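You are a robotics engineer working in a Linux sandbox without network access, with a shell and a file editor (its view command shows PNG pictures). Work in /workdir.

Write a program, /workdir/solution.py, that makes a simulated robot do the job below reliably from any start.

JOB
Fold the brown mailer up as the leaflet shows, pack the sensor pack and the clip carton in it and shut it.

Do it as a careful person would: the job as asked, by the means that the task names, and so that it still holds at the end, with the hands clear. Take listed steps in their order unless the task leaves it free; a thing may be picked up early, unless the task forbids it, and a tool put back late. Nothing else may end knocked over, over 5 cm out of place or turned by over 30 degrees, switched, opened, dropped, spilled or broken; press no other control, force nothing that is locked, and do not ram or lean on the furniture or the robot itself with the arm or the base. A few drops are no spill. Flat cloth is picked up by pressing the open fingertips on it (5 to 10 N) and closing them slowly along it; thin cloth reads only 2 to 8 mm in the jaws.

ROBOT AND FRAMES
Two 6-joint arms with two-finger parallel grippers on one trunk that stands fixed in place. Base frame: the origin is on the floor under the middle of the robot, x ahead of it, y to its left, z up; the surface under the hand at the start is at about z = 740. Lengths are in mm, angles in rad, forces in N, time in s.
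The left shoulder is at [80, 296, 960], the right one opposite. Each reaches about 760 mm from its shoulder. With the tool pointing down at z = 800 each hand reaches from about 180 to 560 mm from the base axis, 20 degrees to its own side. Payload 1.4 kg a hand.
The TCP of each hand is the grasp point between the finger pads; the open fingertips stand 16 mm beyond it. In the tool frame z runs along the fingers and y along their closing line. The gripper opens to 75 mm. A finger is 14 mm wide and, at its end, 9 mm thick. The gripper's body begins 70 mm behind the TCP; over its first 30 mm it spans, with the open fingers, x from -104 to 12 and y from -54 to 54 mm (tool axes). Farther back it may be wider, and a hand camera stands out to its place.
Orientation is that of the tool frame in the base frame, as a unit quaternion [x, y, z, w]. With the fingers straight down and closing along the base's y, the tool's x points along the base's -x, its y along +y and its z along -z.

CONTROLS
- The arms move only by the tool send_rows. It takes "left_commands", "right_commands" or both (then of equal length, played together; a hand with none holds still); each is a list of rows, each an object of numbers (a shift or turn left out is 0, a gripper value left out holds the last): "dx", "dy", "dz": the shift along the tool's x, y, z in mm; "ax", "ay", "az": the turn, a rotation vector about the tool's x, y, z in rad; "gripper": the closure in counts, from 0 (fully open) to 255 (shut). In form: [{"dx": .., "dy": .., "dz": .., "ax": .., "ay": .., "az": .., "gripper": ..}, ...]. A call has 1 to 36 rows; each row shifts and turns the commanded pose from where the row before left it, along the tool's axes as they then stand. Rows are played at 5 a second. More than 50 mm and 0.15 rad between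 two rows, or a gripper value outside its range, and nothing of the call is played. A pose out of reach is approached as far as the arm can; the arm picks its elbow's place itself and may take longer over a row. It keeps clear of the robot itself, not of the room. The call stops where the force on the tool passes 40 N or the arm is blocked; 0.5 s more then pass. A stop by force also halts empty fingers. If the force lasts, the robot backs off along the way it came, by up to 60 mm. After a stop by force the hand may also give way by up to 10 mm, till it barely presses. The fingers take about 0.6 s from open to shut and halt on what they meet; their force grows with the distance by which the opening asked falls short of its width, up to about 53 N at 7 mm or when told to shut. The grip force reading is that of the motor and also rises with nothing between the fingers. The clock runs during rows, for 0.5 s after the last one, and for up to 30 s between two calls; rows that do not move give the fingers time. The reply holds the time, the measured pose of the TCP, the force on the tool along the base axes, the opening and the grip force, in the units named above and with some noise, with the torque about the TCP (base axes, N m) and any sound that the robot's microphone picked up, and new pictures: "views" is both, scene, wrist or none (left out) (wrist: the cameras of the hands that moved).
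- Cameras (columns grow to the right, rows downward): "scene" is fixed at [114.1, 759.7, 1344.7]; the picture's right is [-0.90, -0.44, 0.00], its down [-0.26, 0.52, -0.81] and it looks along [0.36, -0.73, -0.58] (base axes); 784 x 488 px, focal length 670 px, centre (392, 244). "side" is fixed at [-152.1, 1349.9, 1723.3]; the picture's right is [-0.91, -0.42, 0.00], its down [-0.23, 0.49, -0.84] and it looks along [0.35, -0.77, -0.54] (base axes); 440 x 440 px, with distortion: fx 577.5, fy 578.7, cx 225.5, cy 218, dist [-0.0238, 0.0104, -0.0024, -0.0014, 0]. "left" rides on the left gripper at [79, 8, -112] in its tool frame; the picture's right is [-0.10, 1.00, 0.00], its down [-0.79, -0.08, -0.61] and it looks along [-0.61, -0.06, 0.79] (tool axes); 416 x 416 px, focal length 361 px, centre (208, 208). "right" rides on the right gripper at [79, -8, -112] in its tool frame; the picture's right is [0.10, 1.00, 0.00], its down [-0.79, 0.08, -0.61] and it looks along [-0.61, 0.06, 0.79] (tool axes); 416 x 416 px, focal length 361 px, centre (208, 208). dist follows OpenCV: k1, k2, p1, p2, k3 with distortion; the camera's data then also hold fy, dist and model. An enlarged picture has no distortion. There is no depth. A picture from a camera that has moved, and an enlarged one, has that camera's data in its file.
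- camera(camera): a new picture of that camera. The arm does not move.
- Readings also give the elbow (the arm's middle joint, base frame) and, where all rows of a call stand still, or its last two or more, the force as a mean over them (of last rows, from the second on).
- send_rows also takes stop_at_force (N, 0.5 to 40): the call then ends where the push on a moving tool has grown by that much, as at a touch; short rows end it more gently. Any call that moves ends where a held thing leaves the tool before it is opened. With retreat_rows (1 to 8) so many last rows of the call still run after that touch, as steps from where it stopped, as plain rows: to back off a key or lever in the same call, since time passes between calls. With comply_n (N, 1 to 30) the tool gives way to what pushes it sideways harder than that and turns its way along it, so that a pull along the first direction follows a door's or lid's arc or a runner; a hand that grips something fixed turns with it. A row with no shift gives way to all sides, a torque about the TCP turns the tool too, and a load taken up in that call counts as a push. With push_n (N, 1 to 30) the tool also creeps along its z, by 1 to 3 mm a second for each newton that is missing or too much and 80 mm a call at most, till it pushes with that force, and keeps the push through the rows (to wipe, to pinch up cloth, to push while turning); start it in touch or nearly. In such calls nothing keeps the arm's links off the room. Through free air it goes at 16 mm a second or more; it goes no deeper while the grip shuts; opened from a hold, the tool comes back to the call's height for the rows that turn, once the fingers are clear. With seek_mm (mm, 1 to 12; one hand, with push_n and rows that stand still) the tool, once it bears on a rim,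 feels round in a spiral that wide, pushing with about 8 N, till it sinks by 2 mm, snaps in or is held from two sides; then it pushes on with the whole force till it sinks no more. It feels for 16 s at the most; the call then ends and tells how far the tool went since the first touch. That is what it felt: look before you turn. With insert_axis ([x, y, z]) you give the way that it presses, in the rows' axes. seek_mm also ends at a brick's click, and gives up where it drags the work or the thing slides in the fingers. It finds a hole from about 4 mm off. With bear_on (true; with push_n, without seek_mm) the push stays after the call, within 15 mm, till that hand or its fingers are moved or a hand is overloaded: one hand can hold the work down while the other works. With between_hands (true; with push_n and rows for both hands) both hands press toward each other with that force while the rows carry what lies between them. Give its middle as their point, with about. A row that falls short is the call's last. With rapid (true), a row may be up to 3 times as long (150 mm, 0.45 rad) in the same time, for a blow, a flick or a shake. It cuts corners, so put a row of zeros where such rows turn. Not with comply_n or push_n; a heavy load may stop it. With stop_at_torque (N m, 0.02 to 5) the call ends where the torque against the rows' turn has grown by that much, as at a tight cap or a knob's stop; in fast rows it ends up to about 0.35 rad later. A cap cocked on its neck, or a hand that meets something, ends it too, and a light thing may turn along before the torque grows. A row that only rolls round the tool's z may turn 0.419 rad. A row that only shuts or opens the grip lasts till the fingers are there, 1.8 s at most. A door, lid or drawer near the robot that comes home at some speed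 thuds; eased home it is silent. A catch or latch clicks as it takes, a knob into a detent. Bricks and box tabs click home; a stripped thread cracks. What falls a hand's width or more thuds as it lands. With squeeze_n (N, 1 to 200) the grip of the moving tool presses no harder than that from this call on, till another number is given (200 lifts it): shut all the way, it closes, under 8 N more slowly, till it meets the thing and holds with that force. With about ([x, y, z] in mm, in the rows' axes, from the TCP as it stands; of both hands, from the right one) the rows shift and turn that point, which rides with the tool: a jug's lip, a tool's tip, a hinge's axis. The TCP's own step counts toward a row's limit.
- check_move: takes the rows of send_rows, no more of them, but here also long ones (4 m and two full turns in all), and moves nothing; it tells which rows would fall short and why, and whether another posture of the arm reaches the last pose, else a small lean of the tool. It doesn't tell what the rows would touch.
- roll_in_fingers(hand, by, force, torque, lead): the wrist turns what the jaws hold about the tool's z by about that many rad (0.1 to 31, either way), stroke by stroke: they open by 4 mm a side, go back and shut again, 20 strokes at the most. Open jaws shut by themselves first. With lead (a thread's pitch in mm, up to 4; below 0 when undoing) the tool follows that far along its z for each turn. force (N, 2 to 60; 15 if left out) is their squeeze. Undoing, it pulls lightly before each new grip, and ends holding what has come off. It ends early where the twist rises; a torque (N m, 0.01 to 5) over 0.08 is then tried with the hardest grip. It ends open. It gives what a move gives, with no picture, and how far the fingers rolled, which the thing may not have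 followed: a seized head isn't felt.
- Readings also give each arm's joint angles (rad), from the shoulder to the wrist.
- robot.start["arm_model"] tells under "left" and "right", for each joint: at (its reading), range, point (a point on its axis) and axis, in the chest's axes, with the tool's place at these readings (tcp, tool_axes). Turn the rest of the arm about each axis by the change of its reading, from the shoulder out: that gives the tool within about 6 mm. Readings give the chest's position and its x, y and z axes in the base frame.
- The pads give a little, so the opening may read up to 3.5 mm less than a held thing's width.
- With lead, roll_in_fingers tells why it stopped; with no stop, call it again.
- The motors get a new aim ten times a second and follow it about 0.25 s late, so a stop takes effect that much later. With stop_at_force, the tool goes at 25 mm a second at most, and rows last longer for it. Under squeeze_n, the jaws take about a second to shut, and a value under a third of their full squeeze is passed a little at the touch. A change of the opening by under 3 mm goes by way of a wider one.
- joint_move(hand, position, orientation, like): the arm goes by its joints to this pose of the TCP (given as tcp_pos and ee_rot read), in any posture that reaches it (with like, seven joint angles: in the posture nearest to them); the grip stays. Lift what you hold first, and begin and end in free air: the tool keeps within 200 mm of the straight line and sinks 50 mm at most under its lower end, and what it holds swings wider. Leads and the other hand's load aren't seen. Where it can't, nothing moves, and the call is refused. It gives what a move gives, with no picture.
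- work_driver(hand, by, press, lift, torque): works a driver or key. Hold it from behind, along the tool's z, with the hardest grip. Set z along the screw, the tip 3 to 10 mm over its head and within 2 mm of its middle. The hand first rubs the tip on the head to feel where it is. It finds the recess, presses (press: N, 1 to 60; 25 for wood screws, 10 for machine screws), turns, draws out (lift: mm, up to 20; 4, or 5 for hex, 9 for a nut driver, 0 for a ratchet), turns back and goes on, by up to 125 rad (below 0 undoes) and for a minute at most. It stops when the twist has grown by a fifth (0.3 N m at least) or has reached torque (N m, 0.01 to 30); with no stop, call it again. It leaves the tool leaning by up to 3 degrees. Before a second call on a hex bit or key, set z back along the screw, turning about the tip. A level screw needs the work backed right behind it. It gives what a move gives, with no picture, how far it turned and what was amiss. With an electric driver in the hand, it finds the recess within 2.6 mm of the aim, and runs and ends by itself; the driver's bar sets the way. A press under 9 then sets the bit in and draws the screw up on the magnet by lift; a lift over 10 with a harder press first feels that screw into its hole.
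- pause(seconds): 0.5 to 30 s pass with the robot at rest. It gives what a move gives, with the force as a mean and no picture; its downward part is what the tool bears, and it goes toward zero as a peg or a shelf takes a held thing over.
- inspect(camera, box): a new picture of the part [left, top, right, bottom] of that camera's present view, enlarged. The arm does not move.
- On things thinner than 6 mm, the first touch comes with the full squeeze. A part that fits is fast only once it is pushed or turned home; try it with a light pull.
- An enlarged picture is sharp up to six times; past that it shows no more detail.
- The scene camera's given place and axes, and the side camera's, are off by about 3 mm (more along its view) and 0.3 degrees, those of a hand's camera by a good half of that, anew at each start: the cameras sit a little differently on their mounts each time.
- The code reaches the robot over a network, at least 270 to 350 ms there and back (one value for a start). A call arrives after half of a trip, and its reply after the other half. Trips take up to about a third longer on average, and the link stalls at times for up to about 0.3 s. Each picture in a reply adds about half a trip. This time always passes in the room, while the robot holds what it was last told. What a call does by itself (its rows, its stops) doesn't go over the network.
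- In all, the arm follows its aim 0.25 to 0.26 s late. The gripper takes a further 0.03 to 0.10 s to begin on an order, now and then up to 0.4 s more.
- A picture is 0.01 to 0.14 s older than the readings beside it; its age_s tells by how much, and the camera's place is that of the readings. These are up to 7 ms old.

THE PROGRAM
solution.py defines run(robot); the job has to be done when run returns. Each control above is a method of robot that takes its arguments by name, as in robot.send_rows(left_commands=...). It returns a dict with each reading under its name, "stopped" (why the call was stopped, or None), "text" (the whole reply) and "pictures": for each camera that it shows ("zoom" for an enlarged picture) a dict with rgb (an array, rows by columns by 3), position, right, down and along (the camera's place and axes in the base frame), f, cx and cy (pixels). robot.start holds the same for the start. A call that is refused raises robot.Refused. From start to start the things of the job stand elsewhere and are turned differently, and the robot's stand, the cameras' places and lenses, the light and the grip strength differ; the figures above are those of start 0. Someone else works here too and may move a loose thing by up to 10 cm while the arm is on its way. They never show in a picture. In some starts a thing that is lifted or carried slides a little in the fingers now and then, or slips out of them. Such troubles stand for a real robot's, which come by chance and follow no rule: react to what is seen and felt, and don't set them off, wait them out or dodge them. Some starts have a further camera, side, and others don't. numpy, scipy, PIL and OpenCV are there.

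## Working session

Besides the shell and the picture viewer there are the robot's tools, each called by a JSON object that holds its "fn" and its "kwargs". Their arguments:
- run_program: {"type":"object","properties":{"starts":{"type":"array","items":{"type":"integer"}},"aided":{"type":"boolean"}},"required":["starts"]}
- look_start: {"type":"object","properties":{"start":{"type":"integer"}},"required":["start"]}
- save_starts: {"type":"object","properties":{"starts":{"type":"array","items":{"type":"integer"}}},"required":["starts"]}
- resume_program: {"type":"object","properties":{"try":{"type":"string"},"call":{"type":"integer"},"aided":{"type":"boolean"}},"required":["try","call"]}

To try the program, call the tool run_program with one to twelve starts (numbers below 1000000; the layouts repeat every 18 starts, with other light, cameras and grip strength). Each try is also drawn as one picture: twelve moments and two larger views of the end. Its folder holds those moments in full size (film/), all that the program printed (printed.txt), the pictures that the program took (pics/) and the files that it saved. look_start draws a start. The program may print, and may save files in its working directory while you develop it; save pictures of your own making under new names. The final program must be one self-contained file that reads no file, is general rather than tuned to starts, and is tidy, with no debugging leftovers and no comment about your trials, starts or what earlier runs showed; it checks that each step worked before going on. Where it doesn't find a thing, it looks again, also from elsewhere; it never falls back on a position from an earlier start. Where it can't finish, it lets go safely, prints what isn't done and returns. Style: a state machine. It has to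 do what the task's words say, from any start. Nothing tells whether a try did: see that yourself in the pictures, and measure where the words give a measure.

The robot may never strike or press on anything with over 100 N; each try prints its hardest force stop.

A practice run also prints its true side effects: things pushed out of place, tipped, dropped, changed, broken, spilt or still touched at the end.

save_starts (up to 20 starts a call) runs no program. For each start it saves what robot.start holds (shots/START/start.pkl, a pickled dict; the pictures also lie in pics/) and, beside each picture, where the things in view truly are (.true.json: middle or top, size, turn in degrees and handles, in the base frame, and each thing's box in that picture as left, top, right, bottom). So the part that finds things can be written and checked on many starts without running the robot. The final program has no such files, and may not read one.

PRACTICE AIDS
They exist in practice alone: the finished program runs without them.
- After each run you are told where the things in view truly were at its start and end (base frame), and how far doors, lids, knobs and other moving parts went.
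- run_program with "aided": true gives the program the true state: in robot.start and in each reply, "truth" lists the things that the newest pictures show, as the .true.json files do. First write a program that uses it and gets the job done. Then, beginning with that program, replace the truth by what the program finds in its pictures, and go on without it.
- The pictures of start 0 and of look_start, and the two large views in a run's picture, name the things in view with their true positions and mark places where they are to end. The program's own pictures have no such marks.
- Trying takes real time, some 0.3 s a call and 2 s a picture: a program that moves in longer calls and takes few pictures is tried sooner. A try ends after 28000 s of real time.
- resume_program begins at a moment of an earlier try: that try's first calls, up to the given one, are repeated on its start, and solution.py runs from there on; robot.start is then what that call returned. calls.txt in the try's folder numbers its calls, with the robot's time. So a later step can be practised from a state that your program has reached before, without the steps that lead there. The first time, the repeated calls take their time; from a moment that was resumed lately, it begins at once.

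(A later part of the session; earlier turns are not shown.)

```bash
cd /workdir && cat dev/skills.py
```

```text
PLATFORM = (165.0, 865.0)
LEAFLET_X = 585.0
CREASE_STIFFNESS = 0.0135
SIGN = {'R': 1.0, 'L': -1.0}
HAND_AT = {'R': 'right', 'L': 'left'}


def tool_gap(way, opening, cloud):
    """The least distance from the gripper, apart from its very tips, to these points."""
    x, y, z = ((cloud - way.tcp()) @ way.R).T
    s, y = 16 - z, np.abs(y)
    parts = ((16 - s, s - 81, x - 7, -(x + 7 + s) / 1.41, y - opening / 2 - np.interp(s, (25, 81), (9, 29)), opening / 2 - y if opening else -y - 99),
             (81 - s, s - 118, x - 12, -x - 104, y - max(45, opening / 2 + 17)),
             (103 - s, s - 230, np.hypot(x + 44, y) - 32),
             (112 - s, s - 160, -x, x - 103, y - 28))
    return min(np.max(part, 0).min() for part in parts)


def room(hand, way, opening=0.0, card=None, other=()):
    """How much room (mm) a pose leaves to the joints' ends, the robot, the table, the card and the other arm."""
    margin = 250 * ik(hand, way.tcp(), way.R)[1]
    if margin < 0:
        return margin - 100
    C, r = arm_balls(hand, way.tcp(), way.R, opening)
    clear = np.linalg.norm(C - way.tcp() - way.R @ TIP, axis=1) > 42 + opening / 5
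    gaps = [margin, (np.hypot(np.maximum(C[:, 0] - PLATFORM[0], 0), np.maximum(C[:, 2] - PLATFORM[1], 0)) - r).min(),
            2 * (C[:, 2] - r - TABLE_Z)[clear].min(), (LEAFLET_X + 0.3 * (C[:, 2] - TABLE_Z) - C[:, 0] - r).min() + 10]
    if card is not None and len(card):
        gaps += [2 * tool_gap(way, opening, card), (cdist(C[-21:], card).min(1) - r[-21:]).min()]
    return min(gaps + [ball_gap((C, r), balls) - 5 for balls in other])


def best(options, score):
    """The option with the highest score, and that score."""
    return max(((option, score(option)) for option in options), key=lambda pair: pair[1])


def support(R, direction):
    """The point of the shut fingertips that leads when they move in this direction."""
    x, y, _ = np.tanh(8 * (direction @ R))
    return np.array([7 * x, 9 * y, 16.0])


def sole(R):
    return support(R, -UP)


class Flap:
    """A panel turning on its crease, seen in the section that lies `along` mm from the middle of the crease."""

    def __init__(self, box, name, along=0.0, length=None):
        parent, hinge, axis, outline = PANELS[name]
        R, t = box.frames()[parent]
        out = np.cross(UP, axis)
        span = outline[np.abs((outline - hinge[:2]) @ out[:2]) < 1] @ np.abs(axis[:2])
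        self.name, self.hinge = name, t + R @ (hinge + np.abs(axis) * (span.mean() + along))
        self.out, self.up = R @ out, R[:, 2]
        self.length = length or ((outline - hinge[:2]) @ out[:2]).max()
        self.stiffness, self.rest = CREASE_STIFFNESS * np.ptp(span), box.angle[name]

    def moment(self, angle):
        return self.stiffness * np.clip(angle - self.rest, 0, 0.45 * angle + 4)

    def ray(self, angle):
        return np.cos(np.radians(angle)) * self.out + np.sin(np.radians(angle)) * self.up

    def angle_at(self, point):
        d = point - self.hinge
        return np.degrees(np.arctan2(d @ self.up, d @ self.out) + 1 / np.hypot(d @ self.up, d @ self.out))

    def turn(self, tilt, roll=90, skew=0):
        """The tool with the flat of its fingers toward the crease, leaning away from it by tilt and along it by skew."""
        return rot(np.radians(skew) * self.out) @ tool(heading(-self.out), tilt, roll)

    def face(self, R, angle, radius, load=1.0, bite=0.0):
        """The fingertips on the panel's outer face; while it is flatter than the fingers, its edge lies on their flat."""
        normal = self.ray(angle + 90)
        if normal @ R[:, 2] < 0:
            at = support(R, -self.out) - (self.length - radius) * UP
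            return Way(self.hinge + self.length * self.ray(angle), R, load * self.moment(angle) / self.length * normal, at)
        at = support(R, normal - 0.5 * self.out * (angle < 90))
        return Way(self.hinge + radius * self.ray(angle) - normal, R, load * self.moment(angle) / radius * (normal - bite * self.ray(angle)), at)

    def arc(self, R, start, end, radius, load=1.0, bite=0.0):
        angles = np.linspace(start, end, int(abs(end - start) / 12) + 2)
        return [self.face(R, a, radius, load, bite) for a in angles]

    def edge(self, R, angle, beyond=0.0, down=0.0, inward=0.0):
        """The fingertips against the panel's free edge."""
        push = -down * UP - inward * self.ray(angle) + self.moment(angle) / self.length * self.ray(angle + 90)
        return Way(self.hinge + (self.length + beyond) * self.ray(angle) - UP, R, push, support(R, -self.out))


def linkage_push(point, creases, moments, axis):
    """The force at a point that gives these moments (N mm) at two parallel creases."""
    levers = np.cross(axis, point - np.array(creases))
    return levers.T @ np.linalg.solve(levers @ levers.T + 40 * np.eye(2), moments)


def leaning(box, sideways, forward, roll=0):
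    """The tool pointing down, its wrist leaning toward the mailer's right and toward its front (degrees)."""
    return rot(box.way(0, np.radians(sideways))) @ tool(box.yaw + 90, forward, roll)


def on_face(box, name, x, y, R, force):
    """The fingertips pressing on a panel's outer face."""
    normal = box.frames()[name][0][:, 2]
    return Way(box.on(name, x, y, 0), R, force * normal, support(R, normal))


def wall_grasp(box, x, roll, skew, raised=0.0, lean=0.0):
    """The pinch on the upright front wall, with the base raised about the back crease and the wall leaning back."""
    crease = box.at(x, 53.5 - 107 * np.cos(np.radians(raised)), 1 + 107 * np.sin(np.radians(raised)))
    turn = rot(np.radians(-lean) * box.way(1, 0))
    return Way(crease + 30 * turn @ UP, turn @ tool(box.yaw + roll, skew))


class Job:
    def __init__(self, hands, eyes):
        self.hands, self.eyes = hands, eyes

    def travel(self, hand, way):
        """Brings a hand to a pose by the shortest way that clears the mailer and the other arm."""
        start, other = self.hands.goal[hand].shifted(0), self.hands.goal[OTHER[hand]]
        card, balls = self.eyes.box.cloud(), [arm_balls(OTHER[hand], other.tcp(), other.R, self.hands.gap(OTHER[hand]))]
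        def rooms(ways):
            return [room(hand, w, self.hands.gap(hand), card, balls) for w in ways]
        def backed(w, height, along):
            back = unit(UP - along * w.R[:, 2])
            return w.shifted(max(0, TABLE_Z + height - (w.tcp() + w.R @ TIP)[2]) / back[2] * back)
        need, found = min(rooms([start, way]) + [35]) - 3, []
        for height, along in [(0, 0)] + list(product((90, 130, 170, 210, 250), (0, 3))):
            route = [backed(start, height, along), backed(way, height, along), way] if height else [way]
            found.append((min(rooms([w for a, b in zip([start] + route, route) for w in joint_line(hand, a, b)])), route))
            if found[-1][0] > need:
                break
        score, route = max(found, key=lambda pair: pair[0])
        if score < 8: print('tight', hand, round(score), round(need), way.p)
        self.hands.swing(hand, *route)

    def rest(self, *hands):
        for hand in hands or SIDE:
            if np.linalg.norm(self.hands.goal[hand].p - rest_way(hand).p) > 20:
                self.travel(hand, rest_way(hand))

    def survey(self):
        """Finds the flat blank, and with it the arms' offsets."""
        hands, eyes = self.hands, self.eyes
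        hands.grip(left=0, right=0)
        views = []
        for hand, s in SIDE.items():
            self.rest(OTHER[hand])
            self.travel(hand, looking_at(np.array([420, 50 + 30 * s, TABLE_Z]), tool(-45 * s, 0, 0), 400))
            views += eyes.hand_views(hand)
        self.rest()
        views += eyes.fixed_views()
        box, score = eyes.search_blank(views)
        quality = eyes.align(views, box, (45, 35, 25, 16, 10, 6, 4), calibrate=True)
        print('first', box.centre, box.yaw, score, quality)
        for hand in SIDE:
            for way in calibration_ways(hand, box):
                hands.swing(hand, way)
                views += eyes.hand_views(hand)
            self.rest(hand)
        quality = eyes.align(views, box, (16, 10, 6, 4, 3, 3), calibrate=True)
        print('then', box.centre, box.yaw, quality)
        eyes.box = box
        return views

    def touch_down(self, hand, way, force, height=70):
        """Sets the fingertips down from above and keeps them pressed; tells how much higher than expected they met something."""
        self.travel(hand, way.shifted(height * UP))
        self.hands.move(20, **{hand: way.shifted(18 * UP)})
        self.hands.move(5, settle=1, **{hand: [way.shifted(-3 * UP), way.shifted(-2 * UP, -force * UP)]})
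        return self.hands.point(hand, sole(way.R))[2] - (way.tcp() + way.R @ sole(way.R))[2]

    def rise(self, hand, by=70):
        goal = self.hands.goal[hand]
        self.hands.move(6, **{hand: [goal.shifted(0), goal.shifted(10 * UP)]})
        self.hands.move(25, **{hand: goal.shifted(by * UP)})

    def holding_way(self, hand, points, work, card=None):
        """The roomiest way to press on one of these points while the other hand goes through `work`."""
        other = [arm_balls(OTHER[hand], w.tcp(), w.R) for w in work]
        turns = [tool(azimuth, tilt, roll) for azimuth in range(-150, 151, 25) for tilt in (15, 30, 45) for roll in (-90, -45, 0, 45, 90)]
        return best((Way(p, R, at=sole(R)) for p in points for R in turns), lambda w: min(40, room(hand, w, 0, card, other)) + 10 * -w.R[2, 2])

    def pry(self, hand, flap, R, to, preload):
        """Raises the edge of a flat flap by friction, while the other hand holds the blank."""
        level = self.touch_down(hand, flap.edge(R, 0, 12), 3, 50)
        flap.hinge = flap.hinge + level * UP
        self.hands.move(3, settle=1, **{hand: [flap.edge(R, 0, 0, 3, 3), flap.edge(R, 0, 0, 3, 5.5)]})
        say('edge %.1f' % level, hand)
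        self.hands.move(2, **{hand: [flap.edge(R, 0, 0, 0, preload + 0.5), flap.edge(R, 500 / flap.length, 0, 0, preload)]})
        self.hands.move(flap.length / 15, **{hand: [flap.edge(R, a, 0, 0, preload) for a in np.linspace(12, to, 5)]})
        say('pried', hand)
        self.hands.move(10, **{hand: self.hands.goal[hand].shifted(0.8 * flap.length ** 0.5 * 8 * flap.out)})

    def pinch(self, hand, box, x, roll, skew):
        """Takes hold of the raised front wall and sets it upright."""
        hands, lean = self.hands, box.angle['front'] - 90
        way = wall_grasp(box, x, roll, skew, 0, np.clip(lean, -25, 10))
        way = way.shifted(box.way(0, 1) * (box.local(box.on('front', x, -93))[1] - box.local(way.tcp())[1]))
        hands.grip(**{hand: 55})
        self.travel(hand, way.shifted(-55 * way.R[:, 2]))
        hands.move(10, settle=1, **{hand: way})
        hands.grip(30, **{hand: 0})
        hands.move(8, **{hand: wall_grasp(box, x, roll, skew)})
        say('pinched', hand)

    def let_go(self, hand):
        self.hands.grip(**{hand: 40})
        self.hands.move(12, **{hand: self.hands.goal[hand].shifted(-50 * self.hands.goal[hand].R[:, 2])})
        self.rest(hand)
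        self.hands.grip(**{hand: 0})

    def carry(self, goal):
        """Takes the mailer by its front wall and sets it down at the goal's pose, taking hold anew where a wrist runs out."""
        for _ in range(4):
            box = self.eyes.see()
            turn = wrap(goal.yaw - box.yaw)
            if abs(turn) < 5 and np.linalg.norm(goal.centre - box.centre) < 12:
                return
            poses = [Mailer(box.centre + u * (goal.centre - box.centre), box.yaw + u * turn) for u in np.linspace(0, 1, 11)]
            def reach(plan):
                hand, grasp = plan[0], plan[1:]
                rooms = np.minimum.accumulate([min(room(hand, wall_grasp(b, *grasp).shifted(h * UP), 30) for h in (0, 50)) for b in poses])
                count = (rooms > 18).sum()
                return count + min(rooms[count - 1], 50) / 60 - abs(plan[3]) / 500
            plan, count = best(product(SIDE, (-40, 40), (0, 180), (-15, 0, 15, 30)), reach)
            if count < 2:
                raise Snag('the front wall is out of reach')
            hand, ways = plan[0], [wall_grasp(b, *plan[1:]) for b in poses[:int(count)]]
            print(plan, count)
            self.pinch(hand, box, *plan[1:])
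            self.hands.move(12, settle=2, **{hand: [w.shifted(3 * UP) for w in ways] + ways[-1:]})
            fake(tuple(poses[int(count) - 1].centre[:2]), poses[int(count) - 1].yaw); say('carried', hand)
            self.let_go(hand)

    def fold_back_wall(self):
        """Holds the back wall down and swings the base up against it."""
        hands, box = self.hands, self.eyes.see()
        def arc(start, end, load=1.0):
            ways = []
            for a in np.linspace(start, end, int(abs(end - start) / 10) + 2):
                way = wall_grasp(box, 0, 180, 35, a, 25 * max(0, a - 85) / 63)
                ray, normal = (box.way(0, -np.cos(np.radians(t)), np.sin(np.radians(t))) for t in (a, a + 90))
                ways.append(way.shifted(0, load * (0.022 * a * normal - np.interp(a, (30, 85, 110, 150), (0, 7.5, 7.5, 3.5)) * ray)))
            return ways
        upright = np.array([box.at(x, 53.5 + z / 8, z) for x in range(-200, 201, 10) for z in range(5, 110, 10)])
        hold, score = self.holding_way('right', [box.at(x, 85, 2) for x in (-40, 0, 40)], arc(0, 95)[::2], upright)
        print(score, hold.R[:, 2])
        self.pinch('left', box, 0, 180, 35)
        self.touch_down('right', hold, 10)
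        hands.move(8, settle=1, left=arc(0, 95))
        say(95, 'left')
        self.rise('right', 15)
        hands.move(20, right=hands.goal['right'].shifted(box.way(0, 120, 30)))
        self.rest('right')
        hands.move(6, settle=1, left=arc(95, 148))
        say(148, 'left')
        hands.wait(3)
        hands.move(8, settle=1, left=arc(148, 70, 0.5))
        hands.move(8, settle=1, left=arc(70, 0, 0) + [wall_grasp(box, 0, 180, 35, 0, 25).shifted(0, -2 * UP)])
        hands.move(8, settle=1, left=wall_grasp(box, 0, 180, 35, 0, -15))
        self.eyes.box = box.folded(back=72, front=42)
        self.let_go('left')

    def lean_lid_back(self):
        """Creases the lid backward, out of the hands' way, and with it pushes the back wall far past the upright."""
        hands, box = self.hands, self.eyes.see()
        def grasp(back, lid, moments=(0, 0)):
            shape = box.folded(back=back, lid=lid)
            turn, crease = rot(np.radians(-min(42, 90 - back - lid)) * box.way(1, 0)), shape.on('lid', 0, 216.2)
            push = linkage_push(crease, [shape.on('back', 0, y) for y in (53.5, 111.4)], moments, box.way(1, 0))
            return Way(crease + 14 * turn @ UP, turn @ tool(box.yaw + 180, 35), push)
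        def through(*marks):
            marks = np.array(marks, float)
            return [grasp(m[0], m[1], m[2:]) for a, b in zip(marks, marks[1:]) for m in np.linspace(a, b, 4)[1:]]
        start, rest = grasp(box.angle['back'], box.angle['lid']), box.angle['back']
< truncated lines 283-292 >
...  for i in (0, 3, 6, 9, 12):
            hands.move(5, settle=1, right=fold[i:i + 3]); say(i, 'right')
        hands.wait(8)
        hands.move(8, settle=1, right=through((158, -84, 100, -50), (120, -70, 50, -40), (86, -44, 0, 0))); say('up', 'right')
        self.eyes.box = box.folded(back=85, lid=-44)
        self.let_go('right')
        self.rise('left')
        self.rest()

    def fold_front_wall(self, hand='left'):
        """Folds the raised front wall on past the upright, so far that it springs back to it."""
        hands, box = self.hands, self.eyes.see()
        wall = Flap(box, 'front', -35)
        roll, score = best((90, -90), lambda r: min(room(hand, w) for w in wall.arc(wall.turn(45, r), 45, 150, 44)))
        R = wall.turn(45, roll)
        hold, sh = self.holding_way(OTHER[hand], [box.at(x, y, 2) for y in (0, 10) for x in (60, 40)], wall.arc(R, 45, 120, 44)[::2], np.vstack([box.cloud(), box.folded(front=120).cloud()]))
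        print(score, sh, hold.R[:, 2])
        self.touch_down(OTHER[hand], hold, 9)
        start = wall.face(R, wall.rest, 44, 0)
        self.travel(hand, start.shifted(40 * wall.out + 30 * UP))
        hands.move(12, **{hand: start.shifted(10 * wall.out)})
        hands.move(5, settle=1, **{hand: wall.arc(R, wall.rest, 125, 44, 1, 0.3)})
        say(125, hand)
        self.rise(OTHER[hand], 100)
        self.rest(OTHER[hand])
        hands.move(4, settle=1, **{hand: [wall.face(R, a, r, 1, 0.6) for a, r in ((135, 42), (150, 38))]})
        say(wall.angle_at(hands.point(hand, hands.goal[hand].at)), hand)
        hands.move(4, settle=1, **{hand: hands.goal[hand].shifted(0, -7 * UP)})
        say(wall.angle_at(hands.point(hand, hands.goal[hand].at)), hand)
        hands.wait(8)
        hands.move(6, **{hand: wall.arc(R, 150, 80, 44, 0)})
        hands.move(12, **{hand: hands.goal[hand].shifted(30 * wall.out + 50 * UP)})
        self.rest()

    def fold_ears(self, side):
        """Folds both ears of one side so far round that they spring back to the side's crease.

        The other hand presses on the base with open fingers, which also keep the walls from leaning in."""
        hands, box, hand, s = self.hands, self.eyes.see(), HAND_AT[side], SIGN[side]
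        R = tool(box.yaw + 90 + 90 * s, 46)
        def contact(ear, angle, radius, off=0.0):
            normal = ear.ray(angle + 90)
            return Way(ear.hinge + radius * ear.ray(angle) - (1 + off) * normal, R, (not off) * 0.7 * ear.moment(angle) / radius * normal, support(R, normal))
        hold = tool(box.yaw + 90 - 90 * s, 25)
        hands.grip(**{OTHER[hand]: 69})
        self.touch_down(OTHER[hand], Way(box.at(-45 * s, 0, 2), hold, at=(7, 0, 16)), 9)
        for wall, along in (('back', -15), ('front', 15)):
            name = wall + '_ear' + side
            first, ear = (Flap(b, name, along) for b in (box, box.folded(**{wall: 85})))
            start = contact(first, first.rest, 44, 12)
            self.travel(hand, start.shifted(box.way(35 * s, 0, 25)))
            hands.move(15, **{hand: [start.shifted(box.way(30 * s, 0, 0)), start]})
            sweep = [contact(ear, a, np.interp(a, (0, 80), (42, 31))) for a in np.linspace(ear.rest, 158, 13)]
            hands.move(6, settle=1, **{hand: sweep[:7]})
            say('half', hand)
            hands.move(6, settle=1, **{hand: sweep[7:]})
            say('ear', hand)
            hands.move(8, **{hand: [contact(ear, a, 31, 0.1) for a in (140, 120, 100, 80)] + [contact(ear, 70, 31, 8)]})
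            hands.move(20, **{hand: hands.goal[hand].shifted(box.way(45 * s, 0, 45))})
            box = self.eyes.box = box.folded(**{name: 87})
        self.rise(OTHER[hand], 90)
        self.rest()
        hands.grip(**{OTHER[hand]: 0})

    def right_walls(self, side):
        """Presses one side's ears down onto the base, which stands the front and back walls upright."""
        hands, hand, s = self.hands, HAND_AT[side], SIGN[side]
        for wall, d in (('back', 1), ('front', -1)):
            box = self.eyes.see()
            def press(angle, force):
                return Way(box.folded(**{wall: angle}).on(wall + '_ear' + side, s * 121, d * 100.5), tool(box.yaw + 90), -force * UP, (-7 * d, 0, 16))
            ways = [press(a, f) for a, f in zip(np.linspace(box.angle[wall], 92, 4), (0, 1.5, 2.5, 4))]
            self.travel(hand, ways[0].shifted(30 * UP))
            hands.move(5, settle=2, **{hand: ways})
            say(wall, hand)
            hands.move(5, **{hand: [press(88, 0), press(82, 0).shifted(12 * UP)]})
            hands.move(15, **{hand: hands.goal[hand].shifted(30 * UP)})
            say('off')

    def raise_side(self, side):
        box, hand, s = self.eyes.see(), HAND_AT[side], SIGN[side]
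        panel = Flap(box, 'inner' + side)
        R = panel.turn(-8, -90 * s)
        rolling = self.rolling_ways(side, box.folded(**{'top' + side: 12, 'inner' + side: 12}))
        hold, score = self.holding_way(OTHER[hand], [box.at(s * x, 0, 2) for x in (-10, -30)], [panel.edge(R, 60)] + rolling[:9:2], box.cloud())
        print(score, box.local(hold.p), hold.R[:, 2], R[:, 0])
        self.touch_down(OTHER[hand], hold, 11)
        self.pry(hand, panel, R, 62, 3)
        say('off')

    def rolling_ways(self, side, box):
        s = SIGN[side]
        def contact(outer, curl, lean, opening=None):
            top = min(0.8 * curl, 100)
            shape = box.folded(**{'outer' + side: outer, 'top' + side: top, 'inner' + side: curl - top})
            R, normal = rot(box.way(0, s * np.radians(lean))) @ tool(box.yaw + 90, 10 * (outer + curl > 190)), shape.frames()['inner' + side][0][:, 2]
            inward, steep = np.sign(box.way(-s, 0) @ R[:, 1]), normal @ R[:, 2] > 0
            point = shape.on('inner' + side, s * (188 if steep else 205), -5, 0)
            if opening is None:
                opening = (s * (box.local(shape.on('outer' + side, s * 120, 0, 0)) - box.local(point))[0]) / np.cos(np.radians(lean))
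            at = (0, inward * (opening / 2 + 4.5) + 4.5 * np.tanh(8 * normal @ R[:, 1]), 16 if steep else 1)
            creases, moments = [shape.on('outer' + side, s * x, 0) for x in (85.7, 143.8)], (0.66 * outer + 6, 0.62 * top + 6)
            push = linkage_push(point, creases, moments, box.way(0, -s)) * min(1, outer / 40) if outer + curl < 160 else -2 * UP
            return Way(point, R, push, at, opening)
        outer, curl = box.angle['outer' + side], box.angle['top' + side] + box.angle['inner' + side]
        marks = [(outer, curl, 42, 0), (outer + 12, curl + 8, 42, 0), (28, 36, 42, 0), (44, 42, 42, 30), (60, 46, 42, 64), (78, 52, 42, 64),
                 (92, 62, 42, 64), (95, 76, 36), (95, 92, 27), (93, 108, 14), (91, 124, 0), (90, 140, 0)]
        return [contact(*m) for m in marks]

    def roll_side(self, side):
        """Pushes the side panel up and over the ears, and closes the fingers on the double wall."""
        hands, box, hand, s = self.hands, self.eyes.see(), HAND_AT[side], SIGN[side]
        ways = self.rolling_ways(side, box)
        print([round(w.opening) for w in ways])
        self.travel(hand, ways[0].shifted(box.way(30 * s, 0, 10)))
        hands.move(10, **{hand: ways[0].shifted(box.way(10 * s, 0, 0))})
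        hands.move(5, settle=1, **{hand: ways[:5]}); say(5, hand)
        hands.move(5, settle=1, **{hand: ways[5:7]}); say(7, hand)
        hands.move(5, settle=1, **{hand: ways[7:9]}); say(9, hand)
        self.rise(OTHER[hand], 90)
        self.rest(OTHER[hand])
        hands.move(4, settle=1, **{hand: ways[9:]}); say(11, hand)
        hands.move(4, settle=1, **{hand: Way(box.at(78 * s, -8, 22), tool(box.yaw + 90, 12), opening=20)}); say(18, hand)
        self.seat_tabs(hand)

    def seat_tabs(self, hand):
        """Squeezes the double wall till its tabs stand over the slots, then drags the inner wall down till they click."""
        hands, R = self.hands, self.hands.goal[hand].R
        for squeeze, push in ((8, 15), (11, 20), (5, 12)):
            hands.grip(45, **{hand: 0})
            grasp = Way(hands.point(hand), R)
            hands.grip(squeeze, **{hand: 0})
            try:
                hands.move(4, settle=2, **{hand: grasp.shifted(-3 * UP, -push * UP)})
            except Snag:
                pass
            say('down %.1f' % hands.reply[hand + '_grip_force'], hand)
            clicked = 'click' in hands.reply['text']
            hands.move(8, **{hand: Way(hands.point(hand), R)})
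            hands.grip(**{hand: 20})
            hands.move(6, **{hand: grasp})
            if clicked:
                break
        self.rise(hand, 80)
        hands.grip(**{hand: 0})
        self.rest()

    def pick(self, name, goal, yaw, tilts=(0,)):
        """Takes an item across its width and lays it down with the middle of its underside at the goal."""
        hands, (centre, turn) = self.hands, self.eyes.item(name)
        def grasp(p, azimuth, tilt):
            R = tool(azimuth, tilt)
            return Way(p + 3 * UP, R, at=(sole(R)[0], 0, 16))
        card = self.eyes.box.cloud()
        (hand, take, leave, tilt), score = best(product(SIDE, (turn, turn + 180), (yaw, yaw + 180), tilts),
                                                lambda o: min(room(o[0], grasp(centre, o[1], o[3]), 75, card), room(o[0], grasp(goal, o[2], o[3]), 60), 25) - abs(o[3]) / 10)
        take, leave = grasp(centre, take, tilt), grasp(goal, leave, tilt)
        print(hand, score)
        self.rest(OTHER[hand])
        hands.grip(**{hand: 75})
        self.travel(hand, take.shifted(60 * UP))
        hands.move(12, settle=1, **{hand: take})
        hands.grip(15, **{hand: 0}); say('held', hand)
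        hands.move(20, **{hand: take.shifted(110 * UP)})
        self.travel(hand, leave.shifted(100 * UP))
        hands.move(12, settle=1, **{hand: [leave.shifted(15 * UP), leave]}); say('down', hand)
        hands.grip(**{hand: hands.gap(hand) + 12})
        self.rise(hand, 100)
        hands.grip(**{hand: 0})
        self.rest()

    def fold_wings(self):
        """Both hands fold the wings in and bring the lid down till the wings stand between the side walls."""
        hands, box = self.hands, self.eyes.see()
        rest = box.angle['lid']
        def contact(side, lid, wing, slide):
            shape, R = box.folded(lid=lid, **{'wing' + side: wing}), leaning(box, 45 * SIGN[side], 22)
            normal, down = shape.frames()['wing' + side][0][:, 2], unit(box.way(0, -0.3, -1))
            steep = normal @ R[:, 2] > 0
            point = shape.on('wing' + side, SIGN[side] * (108 if steep else 127), 186, 0)
            lever = np.cross(box.way(1, 0), point - shape.on('lid', 0, 111.4))
            push = (0.6 * wing + 5) / (31 if steep else 50) * normal * (wing > 0)
            push = push + np.clip((min(lid - rest, 55) - push @ lever) / max(down @ lever, 20), 0, 1.2) * down
            return Way(point - box.way(0, slide), R, push, support(R, normal) - (0, 0, 0 if steep else 16))
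        marks = ((rest, 0, 0), (rest + 10, 15, 0), (rest + 20, 32, 0), (-16, 50, 1), (-12, 70, 3), (-6, 88, 6), (0, 100, 8),
                 (14, 102, 10), (28, 104, 10), (45, 106, 10))
        ways = {HAND_AT[side]: [contact(side, *m) for m in marks] for side in SIGN}
        for side, s in SIGN.items():
            hand = HAND_AT[side]
            self.travel(hand, ways[hand][0].shifted(box.way(40 * s, 0, 0)))
            hands.move(10, **{hand: ways[hand][0].shifted(box.way(8 * s, 0, -4))})
        hands.move(6, settle=1, **ways); say('wings', 'left')
        hands.move(8, **{h: [contact(side, *m) for m in ((20, 100, 12), (0, 90, 14))] for side, h in HAND_AT.items()})
        hands.move(8, **{h: hands.goal[h].shifted(box.way(45 * SIGN[side], 0, 15)) for side, h in HAND_AT.items()}); say('off')

    def lower_lid(self):
        """Each hand straddles a corner of the lid, keeps the wing in with one finger and brings the lid down with the other."""
        hands, box = self.hands, self.eyes.see()
        def corner(side, lid, wing, slide, opening=42):
            s, shape = SIGN[side], box.folded(lid=lid, **{'wing' + side: wing})
            R, normal = leaning(box, 45 * s, 0, -s * np.interp(lid, (3, 60), (45, 22))), shape.frames()['wing' + side][0][:, 2]
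            push = 0.045 * max(0, wing - box.angle['wing' + side]) * normal + 0.015 * (lid - box.angle['lid']) * unit(shape.frames()['lid'][0][:, 2] - UP)
            return Way(shape.on('wing' + side, s * 107, 180, 0) - box.way(0, slide), R, push, (7 * np.tanh(8 * normal @ R[:, 0]), -s * (21 + (opening - 42) / 8), 16), opening)
        hands.grip(left=62, right=62)
        first = {h: corner(side, box.angle['lid'], box.angle['wing' + side], 0, 62) for side, h in HAND_AT.items()}
        for hand, way in first.items():
            self.travel(hand, way.shifted(-60 * way.R[:, 2]))
        hands.move(10, settle=1, **first); say('corner', 'left')
        marks = ((box.angle['lid'], 80, 0), (5, 98, 2), (20, 102, 6), (40, 104, 8), (60, 104, 8))
        for a, b in ((0, 2), (2, 4), (4, 5)):
            hands.move(5, settle=1, **{h: [corner(side, *m) for m in marks[a:b]] for side, h in HAND_AT.items()}); say(b, 'left')
        box.centre = box.centre - box.way(0, 8)
        self.eyes.box = box.folded(lid=58, wingR=88, wingL=88)

    def shut_lid(self):
        """One hand keeps the lid down while the other folds the tuck flap in behind the front wall; then the lid is pressed home."""
        hands, box = self.hands, self.eyes.box
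        def lid(angle, force):
            return on_face(box.folded(lid=angle), 'lid', -28, 182, leaning(box, -45, -8), force)
        def tuck(angle, fold, load=1.0):
            return on_face(box.folded(lid=angle, tuck=fold), 'tuck', 10, 249, leaning(box, 30, 30, 90), load * (0.9 * fold + 8) / 33)
        def release(hand):
            hands.grip(**{hand: 60})
            hands.move(10, **{hand: hands.goal[hand].shifted(-55 * hands.goal[hand].R[:, 2])})
            hands.grip(**{hand: 0}); say('free', hand)
        release('left')
        hands.move(12, left=lid(58, 0).shifted(box.way(0, 12, 22)))
        hands.move(5, settle=1, left=lid(58, 1.2)); say('lid', 'left')
        release('right')
        self.travel('right', tuck(58, 0, 0).shifted(25 * UP))
        folds = (0, 30, 60, 90, 115)
        hands.move(5, settle=1, left=[lid(58, 1.2)] * 3, right=[tuck(58, t) for t in folds[:3]]); say(60, 'right')
        hands.move(5, settle=1, left=[lid(58, 1.2), lid(58, 1.8)], right=[tuck(58, t) for t in folds[3:]]); say(115, 'right')
        hands.move(4, settle=1, left=[lid(66, 2), lid(75, 2.2)], right=[tuck(66, 115), tuck(75, 112)]); say('in', 'right')
        zoom((0, -30, 60), 200)
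        hands.move(8, right=hands.goal['right'].shifted(box.way(15, -30, 20))); say('off', 'left')
        self.rest('right')
        hands.move(4, settle=2, left=[lid(88, 3), lid(98, 4)]); say('shut', 'left')
        hands.wait(10)
        self.rise('left'); say('end')
        self.rest()
```

```bash
cd /workdir && cat dev/kin.py dev/model.py dev/arms.py
```

```text
import cv2
import numpy as np
from functools import lru_cache
from itertools import product
from scipy.spatial.distance import cdist
from scipy.spatial.transform import Rotation
SIDE = {'left': 1.0, 'right': -1.0}
Q_LO = np.array([-2.583, -1.536, 0.035, -1.536, 0.035, -2.059])
Q_HI = np.array([3.019, 2.059, 3.054, 1.536, 3.107, 2.059])
Q_REF = np.array([0, 0, np.pi / 2, np.pi / 2, np.pi / 2, 0])
LINK_MASS = np.array([0, 1.47, 0.98, 0.47, 0.4, 0.7])
DOWN = np.diag([-1.0, 1.0, -1.0])
def unit(v):
    v = np.asarray(v, float)
    return v / np.linalg.norm(v)
def rot(v):
    return cv2.Rodrigues(np.array(v, float))[0]
def rotvec(R):
    return Rotation.from_matrix(R).as_rotvec()
def rot_z(a):
    c, s = np.cos(a), np.sin(a)
    return np.array([[c, -s, 0], [s, c, 0], [0, 0, 1.0]])
def chain(hand, q):
    s = SIDE[hand]
    pts = np.array([[60, 0, 919.1], [80, 0, 960], [80, 0, 1224], [325, 0, 1284], [325, 0, 1210], [325, 0, 1174.7], [281, 0, 1043.7]], float)
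    pts[:, 1] = 300 * s
    axes = np.array([[0, 0, -s], [0, 1, 0], [0, 1, 0], [0, 1, 0], [s, 0, 0], [0, 0, s]], float)
    R = DOWN.copy()
    for j in range(6):
        turn = rot(axes[j] * (q[j] - Q_REF[j]))
        pts[j + 1:] = (pts[j + 1:] - pts[j]) @ turn.T + pts[j]
        axes[j + 1:] = axes[j + 1:] @ turn.T
        R = turn @ R
    return pts, axes, R
def fk(hand, q):
    pts, _, R = chain(hand, q)
    return pts[6], R
def ik(hand, p, R):
    """Joint angles for a tool pose and how far inside the joints' ranges they lie (rad; below 0: out of reach)."""
    s = SIDE[hand]
    w = p - R @ [44.0, 0, 166.3] - [60, 300 * s, 960]
    yaw = np.arctan2(w[1], w[0])
    T = rot_z(-yaw) @ R
    z = T[:, 2]
    pitch = np.arctan2(-z[0], -z[2])
    lean = np.arcsin(np.clip(z[1], -1, 1))
    rest = (rot([0, pitch, 0]) @ rot([lean, 0, 0])).T @ T @ DOWN.T
    roll = np.arctan2(rest[1, 0], rest[0, 0])
    r = np.hypot(w[0], w[1]) - 20 + 74 * np.sin(pitch)
    h = w[2] + 74 * np.cos(pitch)
    a, b, d = 264.0, np.hypot(245, 60), np.hypot(r, h)
    bend = np.arccos(np.clip((d * d - a * a - b * b) / (2 * a * b), -1, 1))
    q2 = np.arctan2(r, h) - np.arctan2(b * np.sin(bend), a + b * np.cos(bend))
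    q3 = bend + np.arctan2(60, 245)
    q = np.array([-s * yaw, q2, q3, pitch + np.pi - q2 - q3, np.pi / 2 + s * lean, s * roll])
    return q, min((q - Q_LO).min(), (Q_HI - q).min(), (a + b - d) / 100)
def tool(azimuth, tilt=0.0, roll=0.0):
    """Fingers down, leaning by tilt so that they point toward azimuth; roll is about the vertical before the lean (degrees)."""
    az, t, r = np.radians([azimuth, tilt, roll])
    return rot_z(az) @ rot([0, -t, 0]) @ rot_z(r) @ DOWN
@lru_cache
def tool_balls(opening):
    half = opening / 2
    parts = [((0, y, 8), (-4, y + 10 * np.sign(y), -55), 7.5) for y in (-half - 3, half + 3)]
    parts += [((-8, y, 0), (-90, y + 8 * np.sign(y), -58), 8) for y in (-half - 4, half + 4)]
    parts += [((x, -max(32, half + 3), -78), (x, max(32, half + 3), -78), 15) for x in (-6, -48, -88)]
    parts += [((-44, 0, -100), (-44, 0, -175), 31), ((-85, 0, -95), (-85, 0, -100), 15), ((0, 0, -120), (82, 0, -118), 12), ((82, 0, -116), (84, 0, -118), 19)]
    return np.vstack([np.linspace(a, b, 7) for a, b, _ in parts]), np.repeat([r for _, _, r in parts], 7)
def arm_balls(hand, p, R, opening=0.0):
    """The gripper and the arm behind it as balls: centres and radii."""
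    pts, axes, _ = chain(hand, ik(hand, p, R)[0])
    out = axes[4] * SIDE[hand]
    links = [np.linspace(a, b, 7) for a, b in ((pts[4] + 35 * out, pts[4] + 62 * out), (pts[3], pts[4]), (pts[2], pts[3]))]
    C, r = tool_balls(opening)
    return np.vstack([p + C @ R.T] + links), np.r_[r, np.repeat([45, 50, 45], 7)]
def ball_gap(a, b):
    return (cdist(a[0], b[0]) - a[1][:, None] - b[1]).min()
def arm_gap(left, right):
    return ball_gap(arm_balls('left', *left), arm_balls('right', *right))
def weight_torque(hand, q):
    pts, axes, R = chain(hand, q)
    centres = np.vstack([pts[0], (pts[1:4] + pts[2:5]) / 2, pts[5], pts[6] + R @ [-40, 0, -90]])
    arms = np.cumsum((LINK_MASS[:, None] * centres)[::-1], 0)[::-1] - np.cumsum(LINK_MASS[::-1])[::-1, None] * pts[:6]
    return (axes * np.cross(arms / 1000, [0, 0, -9.81])).sum(1)
def base_pose(hand, error):
    """The turn and shift by which an arm's foot stands off its nominal place."""
    foot, turn = np.array([60, 300 * SIDE[hand], 919.0]), rot(error[9:])
    return turn, foot + error[6:9] - turn @ foot
def true_fk(hand, q, error):
    (p, R), (turn, shift) = fk(hand, q + error[:6]), base_pose(hand, error)
    return shift + turn @ p, turn @ R
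def true_ik(hand, p, R, error):
    turn, shift = base_pose(hand, error)
    return ik(hand, turn.T @ (p - shift), turn.T @ R)[0] - error[:6]
import cv2
TABLE_Z = 740.0
CARD = 1.7
def _panels():
    arc = [(10 * np.cos(a), -111.3 + 10 * np.sin(a)) for a in np.linspace(0, np.pi, 6)]
    corner = [(51.5 + 22 * np.cos(a), 246.3 + 22 * np.sin(a)) for a in np.linspace(0, np.pi / 2, 5)]
    out = {
        'base': (None, None, None, [(85.7, -53.5), (85.7, 53.5), (-85.7, 53.5), (-85.7, -53.5)]),
        'front': ('base', (0, -53.5), (-1, 0), [(83.3, -111.3), (83.3, -53.5), (-83.3, -53.5), (-83.3, -111.3)] + arc[::-1]),
        'back': ('base', (0, 53.5), (1, 0), [(83.3, 53.5), (83.3, 111.4), (-83.3, 111.4), (-83.3, 53.5)]),
        'lid': ('back', (0, 111.4), (1, 0), [(77.6, 111.4), (77.6, 216.2), (-77.6, 216.2), (-77.6, 111.4)]),
        'tuck': ('lid', (0, 216.2), (1, 0), [(73.5, 216.2)] + corner + [(-x, y) for x, y in corner[::-1]] + [(-73.5, 216.2)]),
    }
    ear = [(83.3, 55.5), (129.5, 55.5), (133, 59.5), (133, 93.5), (108.5, 107.5), (83.3, 109.5)]
    for tag, s in (('R', 1), ('L', -1)):
        side = {
            'front_ear': ('front', 83.3, [(x, -y) for x, y in ear[::-1]]),
            'back_ear': ('back', 83.3, ear),
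            'outer': ('base', 85.7, [(85.7, -54.3), (143.8, -54.3), (143.8, 54.3), (85.7, 54.3)]),
            'top': ('outer' + tag, 143.8, [(143.8, -51.3), (148.8, -51.1), (148.8, 51.1), (143.8, 51.3)]),
            'inner': ('top' + tag, 148.8, [(148.8, -51.1), (205, -48.5), (205, 48.5), (148.8, 51.1)]),
            'wing': ('lid', 77.6, [(77.6, 113), (88, 115), (103, 125), (116, 140.5), (127.3, 158), (127.3, 194), (77.6, 211)]),
        }
        for name, (parent, x, outline) in side.items():
            out[name + tag] = (parent, (s * x, 0), (0, -s), [(s * u, v) for u, v in outline][::s])
    return {k: (p, h and np.array([*h, 1.0]), a and np.array([*a, 0.0]), np.array(o, float)) for k, (p, h, a, o) in out.items()}
PANELS = _panels()
SLOTS = [np.array([(x - 1.6, y - 11.2), (x - 1.6, y + 11.2), (x + 1.6, y + 11.2), (x + 1.6, y - 11.2)]) for x in (-80.8, 80.8) for y in (-27.8, 27.8)]
def inside(poly, pts):
    a, b = poly, np.roll(poly, -1, 0)
    x, y = pts[..., 0, None], pts[..., 1, None]
    cross = ((a[:, 1] > y) != (b[:, 1] > y)) & (x < (b[:, 0] - a[:, 0]) * (y - a[:, 1]) / (b[:, 1] - a[:, 1] + 1e-12) + a[:, 0])
    return cross.sum(-1) % 2 == 1
def rim(poly, gap):
    pts, normals = [], []
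    for a, b in zip(poly, np.roll(poly, -1, 0)):
        n = max(1, int(round(np.linalg.norm(b - a) / gap)))
        t = unit(b - a)
        pts += [a + (b - a) * (i + 0.5) / n for i in range(n)]
        normals += [(t[1], -t[0])] * n
    return np.array(pts), np.array(normals)
def flat_rim(gap=5.0):
    P, N = [], []
    for name, (_, _, _, poly) in PANELS.items():
        p, n = rim(poly, gap)
        free = ~np.any([inside(o[3], p + 4 * n) for o in PANELS.values()], 0)
        P.append(p[free]); N.append(n[free])
    return np.vstack(P), np.vstack(N)
def project(pic, P, pose=None):
    c, R = pose if pose is not None else cam_pose(pic)
    d = (P - c) @ R
    z = np.maximum(d[..., 2], 1.0)
    return np.stack([pic['cx'] + pic['f'] * d[..., 0] / z, pic['cy'] + pic['f'] * d[..., 1] / z], -1)
def cam_pose(pic):
    R = np.array([pic['right'], pic['down'], pic['along']], float).T
    return np.array(pic['position'], float), Rotation.from_matrix(R).as_matrix()
def warmth(rgb):
    f = cv2.GaussianBlur(rgb.astype(np.float32), (0, 0), 0.7)
    return (f[..., 0] - f[..., 2]) / (f[..., 0] + f[..., 2] + 30)
def sample(img, uv):
    uv = (uv - 0.5).astype(np.float32)
    flat = uv.reshape(-1, uv.shape[-2], 2) if uv.ndim > 2 else uv[None]
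    return cv2.remap(img, flat[..., 0], flat[..., 1], cv2.INTER_LINEAR, borderValue=np.nan).reshape(uv.shape[:-1] + img.shape[2:])


def heading(v):
    return np.degrees(np.arctan2(v[1], v[0]))


def wrap(degrees):
    return (degrees + 180) % 360 - 180


class Mailer:
    """Where the mailer lies and how far each panel is folded (degrees)."""

    def __init__(self, centre=(0, 0), yaw=0.0):
        self.centre, self.yaw = np.array([centre[0], centre[1], TABLE_Z]), yaw
        self.angle = {name: 0.0 for name in PANELS}

    def axes(self):
        return rot_z(np.radians(self.yaw))

    def at(self, x, y, z=0.0):
        return self.centre + self.axes() @ [x, y, z]

    def way(self, x, y, z=0.0):
        return self.axes() @ [x, y, z]

    def local(self, p):
        return (p - self.centre) @ self.axes()

    def frames(self):
        """For each panel, the turn and shift that take its flat outline to its place in the room."""
        out = {'base': (self.axes(), self.centre)}
        for name, (parent, hinge, axis, _) in PANELS.items():
            if parent:
                R, t = out[parent]
                turn = rot(axis * np.radians(self.angle[name]))
                out[name] = R @ turn, t + R @ (hinge - turn @ hinge)
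        return out

    def on(self, name, x, y, z=1.0):
        R, t = self.frames()[name]
        return t + R @ [x, y, z]

    def folded(self, **angles):
        other = Mailer(self.centre, self.yaw)
        other.angle = {**self.angle, **angles}
        return other

    def cloud(self, skip=()):
        """Points all over the raised parts of the card."""
        pts = np.vstack([t + PANEL_POINTS[name] @ R.T for name, (R, t) in self.frames().items() if name not in skip])
        return pts[pts[:, 2] > TABLE_Z + 4]


def panel_points(outline, gap=10.0):
    grid = np.stack(np.meshgrid(*[np.arange(a + gap / 2, b, gap) for a, b in zip(outline.min(0), outline.max(0))]), -1).reshape(-1, 2)
    pts = np.vstack([rim(outline, 0.7 * gap)[0], grid[inside(outline, grid)]])
    return np.c_[pts, np.ones(len(pts))]


PANEL_POINTS = {name: panel_points(panel[3]) for name, panel in PANELS.items()}
RIMS = {name: [np.c_[part, np.full(len(part), z)] for part, z in zip(rim(panel[3], 3.5), (1.0, 0.0))] for name, panel in PANELS.items()}
RIM_PANEL = np.concatenate([[name] * len(pts) for name, (pts, _) in RIMS.items()])
from dataclasses import dataclass, replace
STIFFNESS = np.array([80, 80, 80, 10, 10, 10.0])
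FRICTION_LAG = np.radians([0.15, 0.45, 0.4, 0.25, 0.14, 0.16])
DRIFT_GAIN = np.array([0.5, 0.25, 0.25, 0.35, 0.5, 0.5])
FLEX = 0.1
TIP = (0.0, 0.0, 16.0)
UP = np.array([0, 0, 1.0])
OTHER = {'left': 'right', 'right': 'left'}
ROW_KEYS = ('dx', 'dy', 'dz', 'ax', 'ay', 'az')


class Snag(Exception):
    """A step did not go as planned."""


@dataclass
class Way:
    """The tool's point `at` lies at `p` and pushes with `push`; with `opening`, the fingers follow along."""
    p: np.ndarray
    R: np.ndarray
    push: np.ndarray = (0.0, 0.0, 0.0)
    at: np.ndarray = TIP
    opening: float = None

    def tcp(self):
        return self.p - self.R @ self.at

    def shifted(self, by, push=(0.0, 0.0, 0.0)):
        return replace(self, p=self.p + by, push=push)

    def toward(self, other, u):
        start = self.tcp() + self.R @ other.at
        R = self.R @ rot(u * rotvec(self.R.T @ other.R))
        opening = None if None in (self.opening, other.opening) else (1 - u) * self.opening + u * other.opening
        return Way(start + u * (other.p - start), R, (1 - u) * np.array(self.push) + u * np.array(other.push), other.at, opening)


def rest_way(hand):
    return Way(np.array([300, 340 * SIDE[hand], 930.0]), DOWN)


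def joint_line(hand, start, end):
    a, b = (ik(hand, w.tcp(), w.R)[0] for w in (start, end))
    n = int(np.abs((b - a) / [0.08, 0.08, 0.08, 0.12, 0.12, 0.13]).max()) + 1
    return [Way(*fk(hand, a + (b - a) * (k + 1) / n), at=(0, 0, 0)) for k in range(n - 1)] + [end]


class Hands:
    """Moves the tools in true coordinates, allowing for joint offsets, softness and friction."""

    def __init__(self, robot):
        self.robot, self.reply = robot, robot.start
        self.offset = {h: np.zeros(12) for h in SIDE}
        self.command, self.goal, self.lag = {}, {}, {}
        self.opening = {h: self.gap(h) for h in SIDE}
        for hand in SIDE:
            self.resync(hand)

    def reading(self, hand):
        return np.array(self.reply[hand + '_tcp_pos'], float), Rotation.from_quat(self.reply[hand + '_ee_rot']).as_matrix()

    def joints(self, hand):
        """The joint angles with their flex under weight and load, but without their offsets."""
        q = ik(hand, *self.reading(hand))[0]
        return q + FLEX * (weight_torque(hand, q) / STIFFNESS + q - ik(hand, *self.command[hand])[0])

    def pose(self, hand):
        return true_fk(hand, self.joints(hand), self.offset[hand])

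    def point(self, hand, at=TIP):
        p, R = self.pose(hand)
        return p + R @ at

    def gap(self, hand):
        return self.reply[hand + '_finger_gap']

    def resync(self, hand):
        self.command[hand] = self.reading(hand)
        self.goal[hand] = Way(self.point(hand), self.pose(hand)[1])
        self.lag[hand] = np.zeros(6)

    def _aim(self, hand, way, slow):
        before, q = (true_ik(hand, w.tcp(), w.R, self.offset[hand]) for w in (self.goal[hand], way))
        self.lag[hand] = np.clip(self.lag[hand] + 2 * (q - before), -FRICTION_LAG, FRICTION_LAG)
        self.goal[hand] = replace(way, opening=None)
        pts, axes, _ = chain(hand, q)
        torque = np.cross(axes, pts[6] + way.R @ way.at - pts[:6]) @ way.push / 1000
        give = ((1 + FLEX) * torque - FLEX * weight_torque(hand, q)) / STIFFNESS
        return fk(hand, q + slow * self.lag[hand] + give)

    def _play(self, paths, slow, settle=0, **options):
        rows = {h: [] for h in paths}
        for ways in zip(*paths.values()):
            steps = {}
            for hand, way in zip(paths, ways):
                (p0, R0), (p1, R1) = self.command[hand], self._aim(hand, way, slow)
                steps[hand] = R0.T @ (p1 - p0), rotvec(R0.T @ R1)
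                self.command[hand] = p1, R1
            n = max(int(max(np.linalg.norm(d) / 49, np.linalg.norm(a) / 0.149)) + 1 for d, a in steps.values())
            for hand, (d, a) in steps.items():
                rows[hand] += [dict(zip(ROW_KEYS, np.r_[rot(a * i / n).T @ d / n, a / n].tolist())) for i in range(n)]
            for hand, way in zip(paths, ways):
                if way.opening is not None and abs(way.opening - self.opening[hand]) > 3.2:
                    rows[hand][-1].update(self._closure(hand, way.opening))
        self._send({h: r + [{'dx': 0.0}] * settle for h, r in rows.items()}, **options)

    def _send(self, rows, **options):
        for i in range(0, max(map(len, rows.values())), 36):
            self.reply = self.robot.send_rows(**{h + '_commands': r[i:i + 36] for h, r in rows.items()}, **options)
            if self.reply['stopped'] or 'out of reach' in self.reply['text']:
                for hand in rows:
                    self.resync(hand)
                raise Snag('the arm was stopped: %s' % (self.reply['stopped'] or 'a pose was out of reach'))

    def move(self, step=6.0, settle=0, **ways):
        """Straight lines through the given ways, `step` mm a row; two hands go in time with each other."""
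        ways = {h: w if isinstance(w, list) else [w] for h, w in ways.items()}
        paths, last = {h: [] for h in ways}, {h: replace(self.goal[h], opening=self.opening[h]) for h in ways}
        for i in range(max(map(len, ways.values()))):
            nxt = {h: w[min(i, len(w) - 1)] for h, w in ways.items()}
            need = [[np.linalg.norm(w.p - last[h].toward(w, 0).p) / step, np.linalg.norm(rotvec(last[h].R.T @ w.R)) / min(0.12, step / 80),
                     np.linalg.norm(np.subtract(w.push, last[h].push)) / 2.5,
                     0 if None in (w.opening, last[h].opening) else abs(w.opening - last[h].opening) / step] for h, w in nxt.items()]
            n = max(1, int(np.ceil(np.max(need) - 0.01)))
            for hand, way in nxt.items():
                paths[hand] += [last[hand].toward(way, (k + 1) / n) for k in range(n)]
            last = nxt
        self._play(paths, step <= 15, settle)

    def swing(self, hand, *ways):
        """A quick move through free air, straight in the joints from each pose to the next."""
        legs = zip((self.goal[hand],) + ways, ways)
        self._play({hand: [w for a, b in legs for w in joint_line(hand, a, b) + [b]]}, False, 1)
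        aim, reached = ik(hand, *self.command[hand])[0], ik(hand, *self.reading(hand))[0]
        self.command[hand] = fk(hand, aim + DRIFT_GAIN * np.clip(reached - aim, -0.03, 0.03))

    def recalibrate(self, hand, offset):
        self.offset[hand] = offset
        self.goal[hand] = Way(self.point(hand), self.pose(hand)[1])

    def wait(self, seconds):
        self.reply = self.robot.pause(seconds=seconds)

    def picture(self, *hands):
        self._send({h: [{'dx': 0.0}] * 2 for h in hands}, views='wrist')
        return self.reply['pictures']

    def _closure(self, hand, opening):
        self.opening[hand] = opening
        return {'gripper': float(np.clip(255 * (1 - opening / 75), 0, 255))}

    def grip(self, squeeze=200, **openings):
        self._send({h: [self._closure(h, w)] for h, w in openings.items()}, squeeze_n=squeeze)
```

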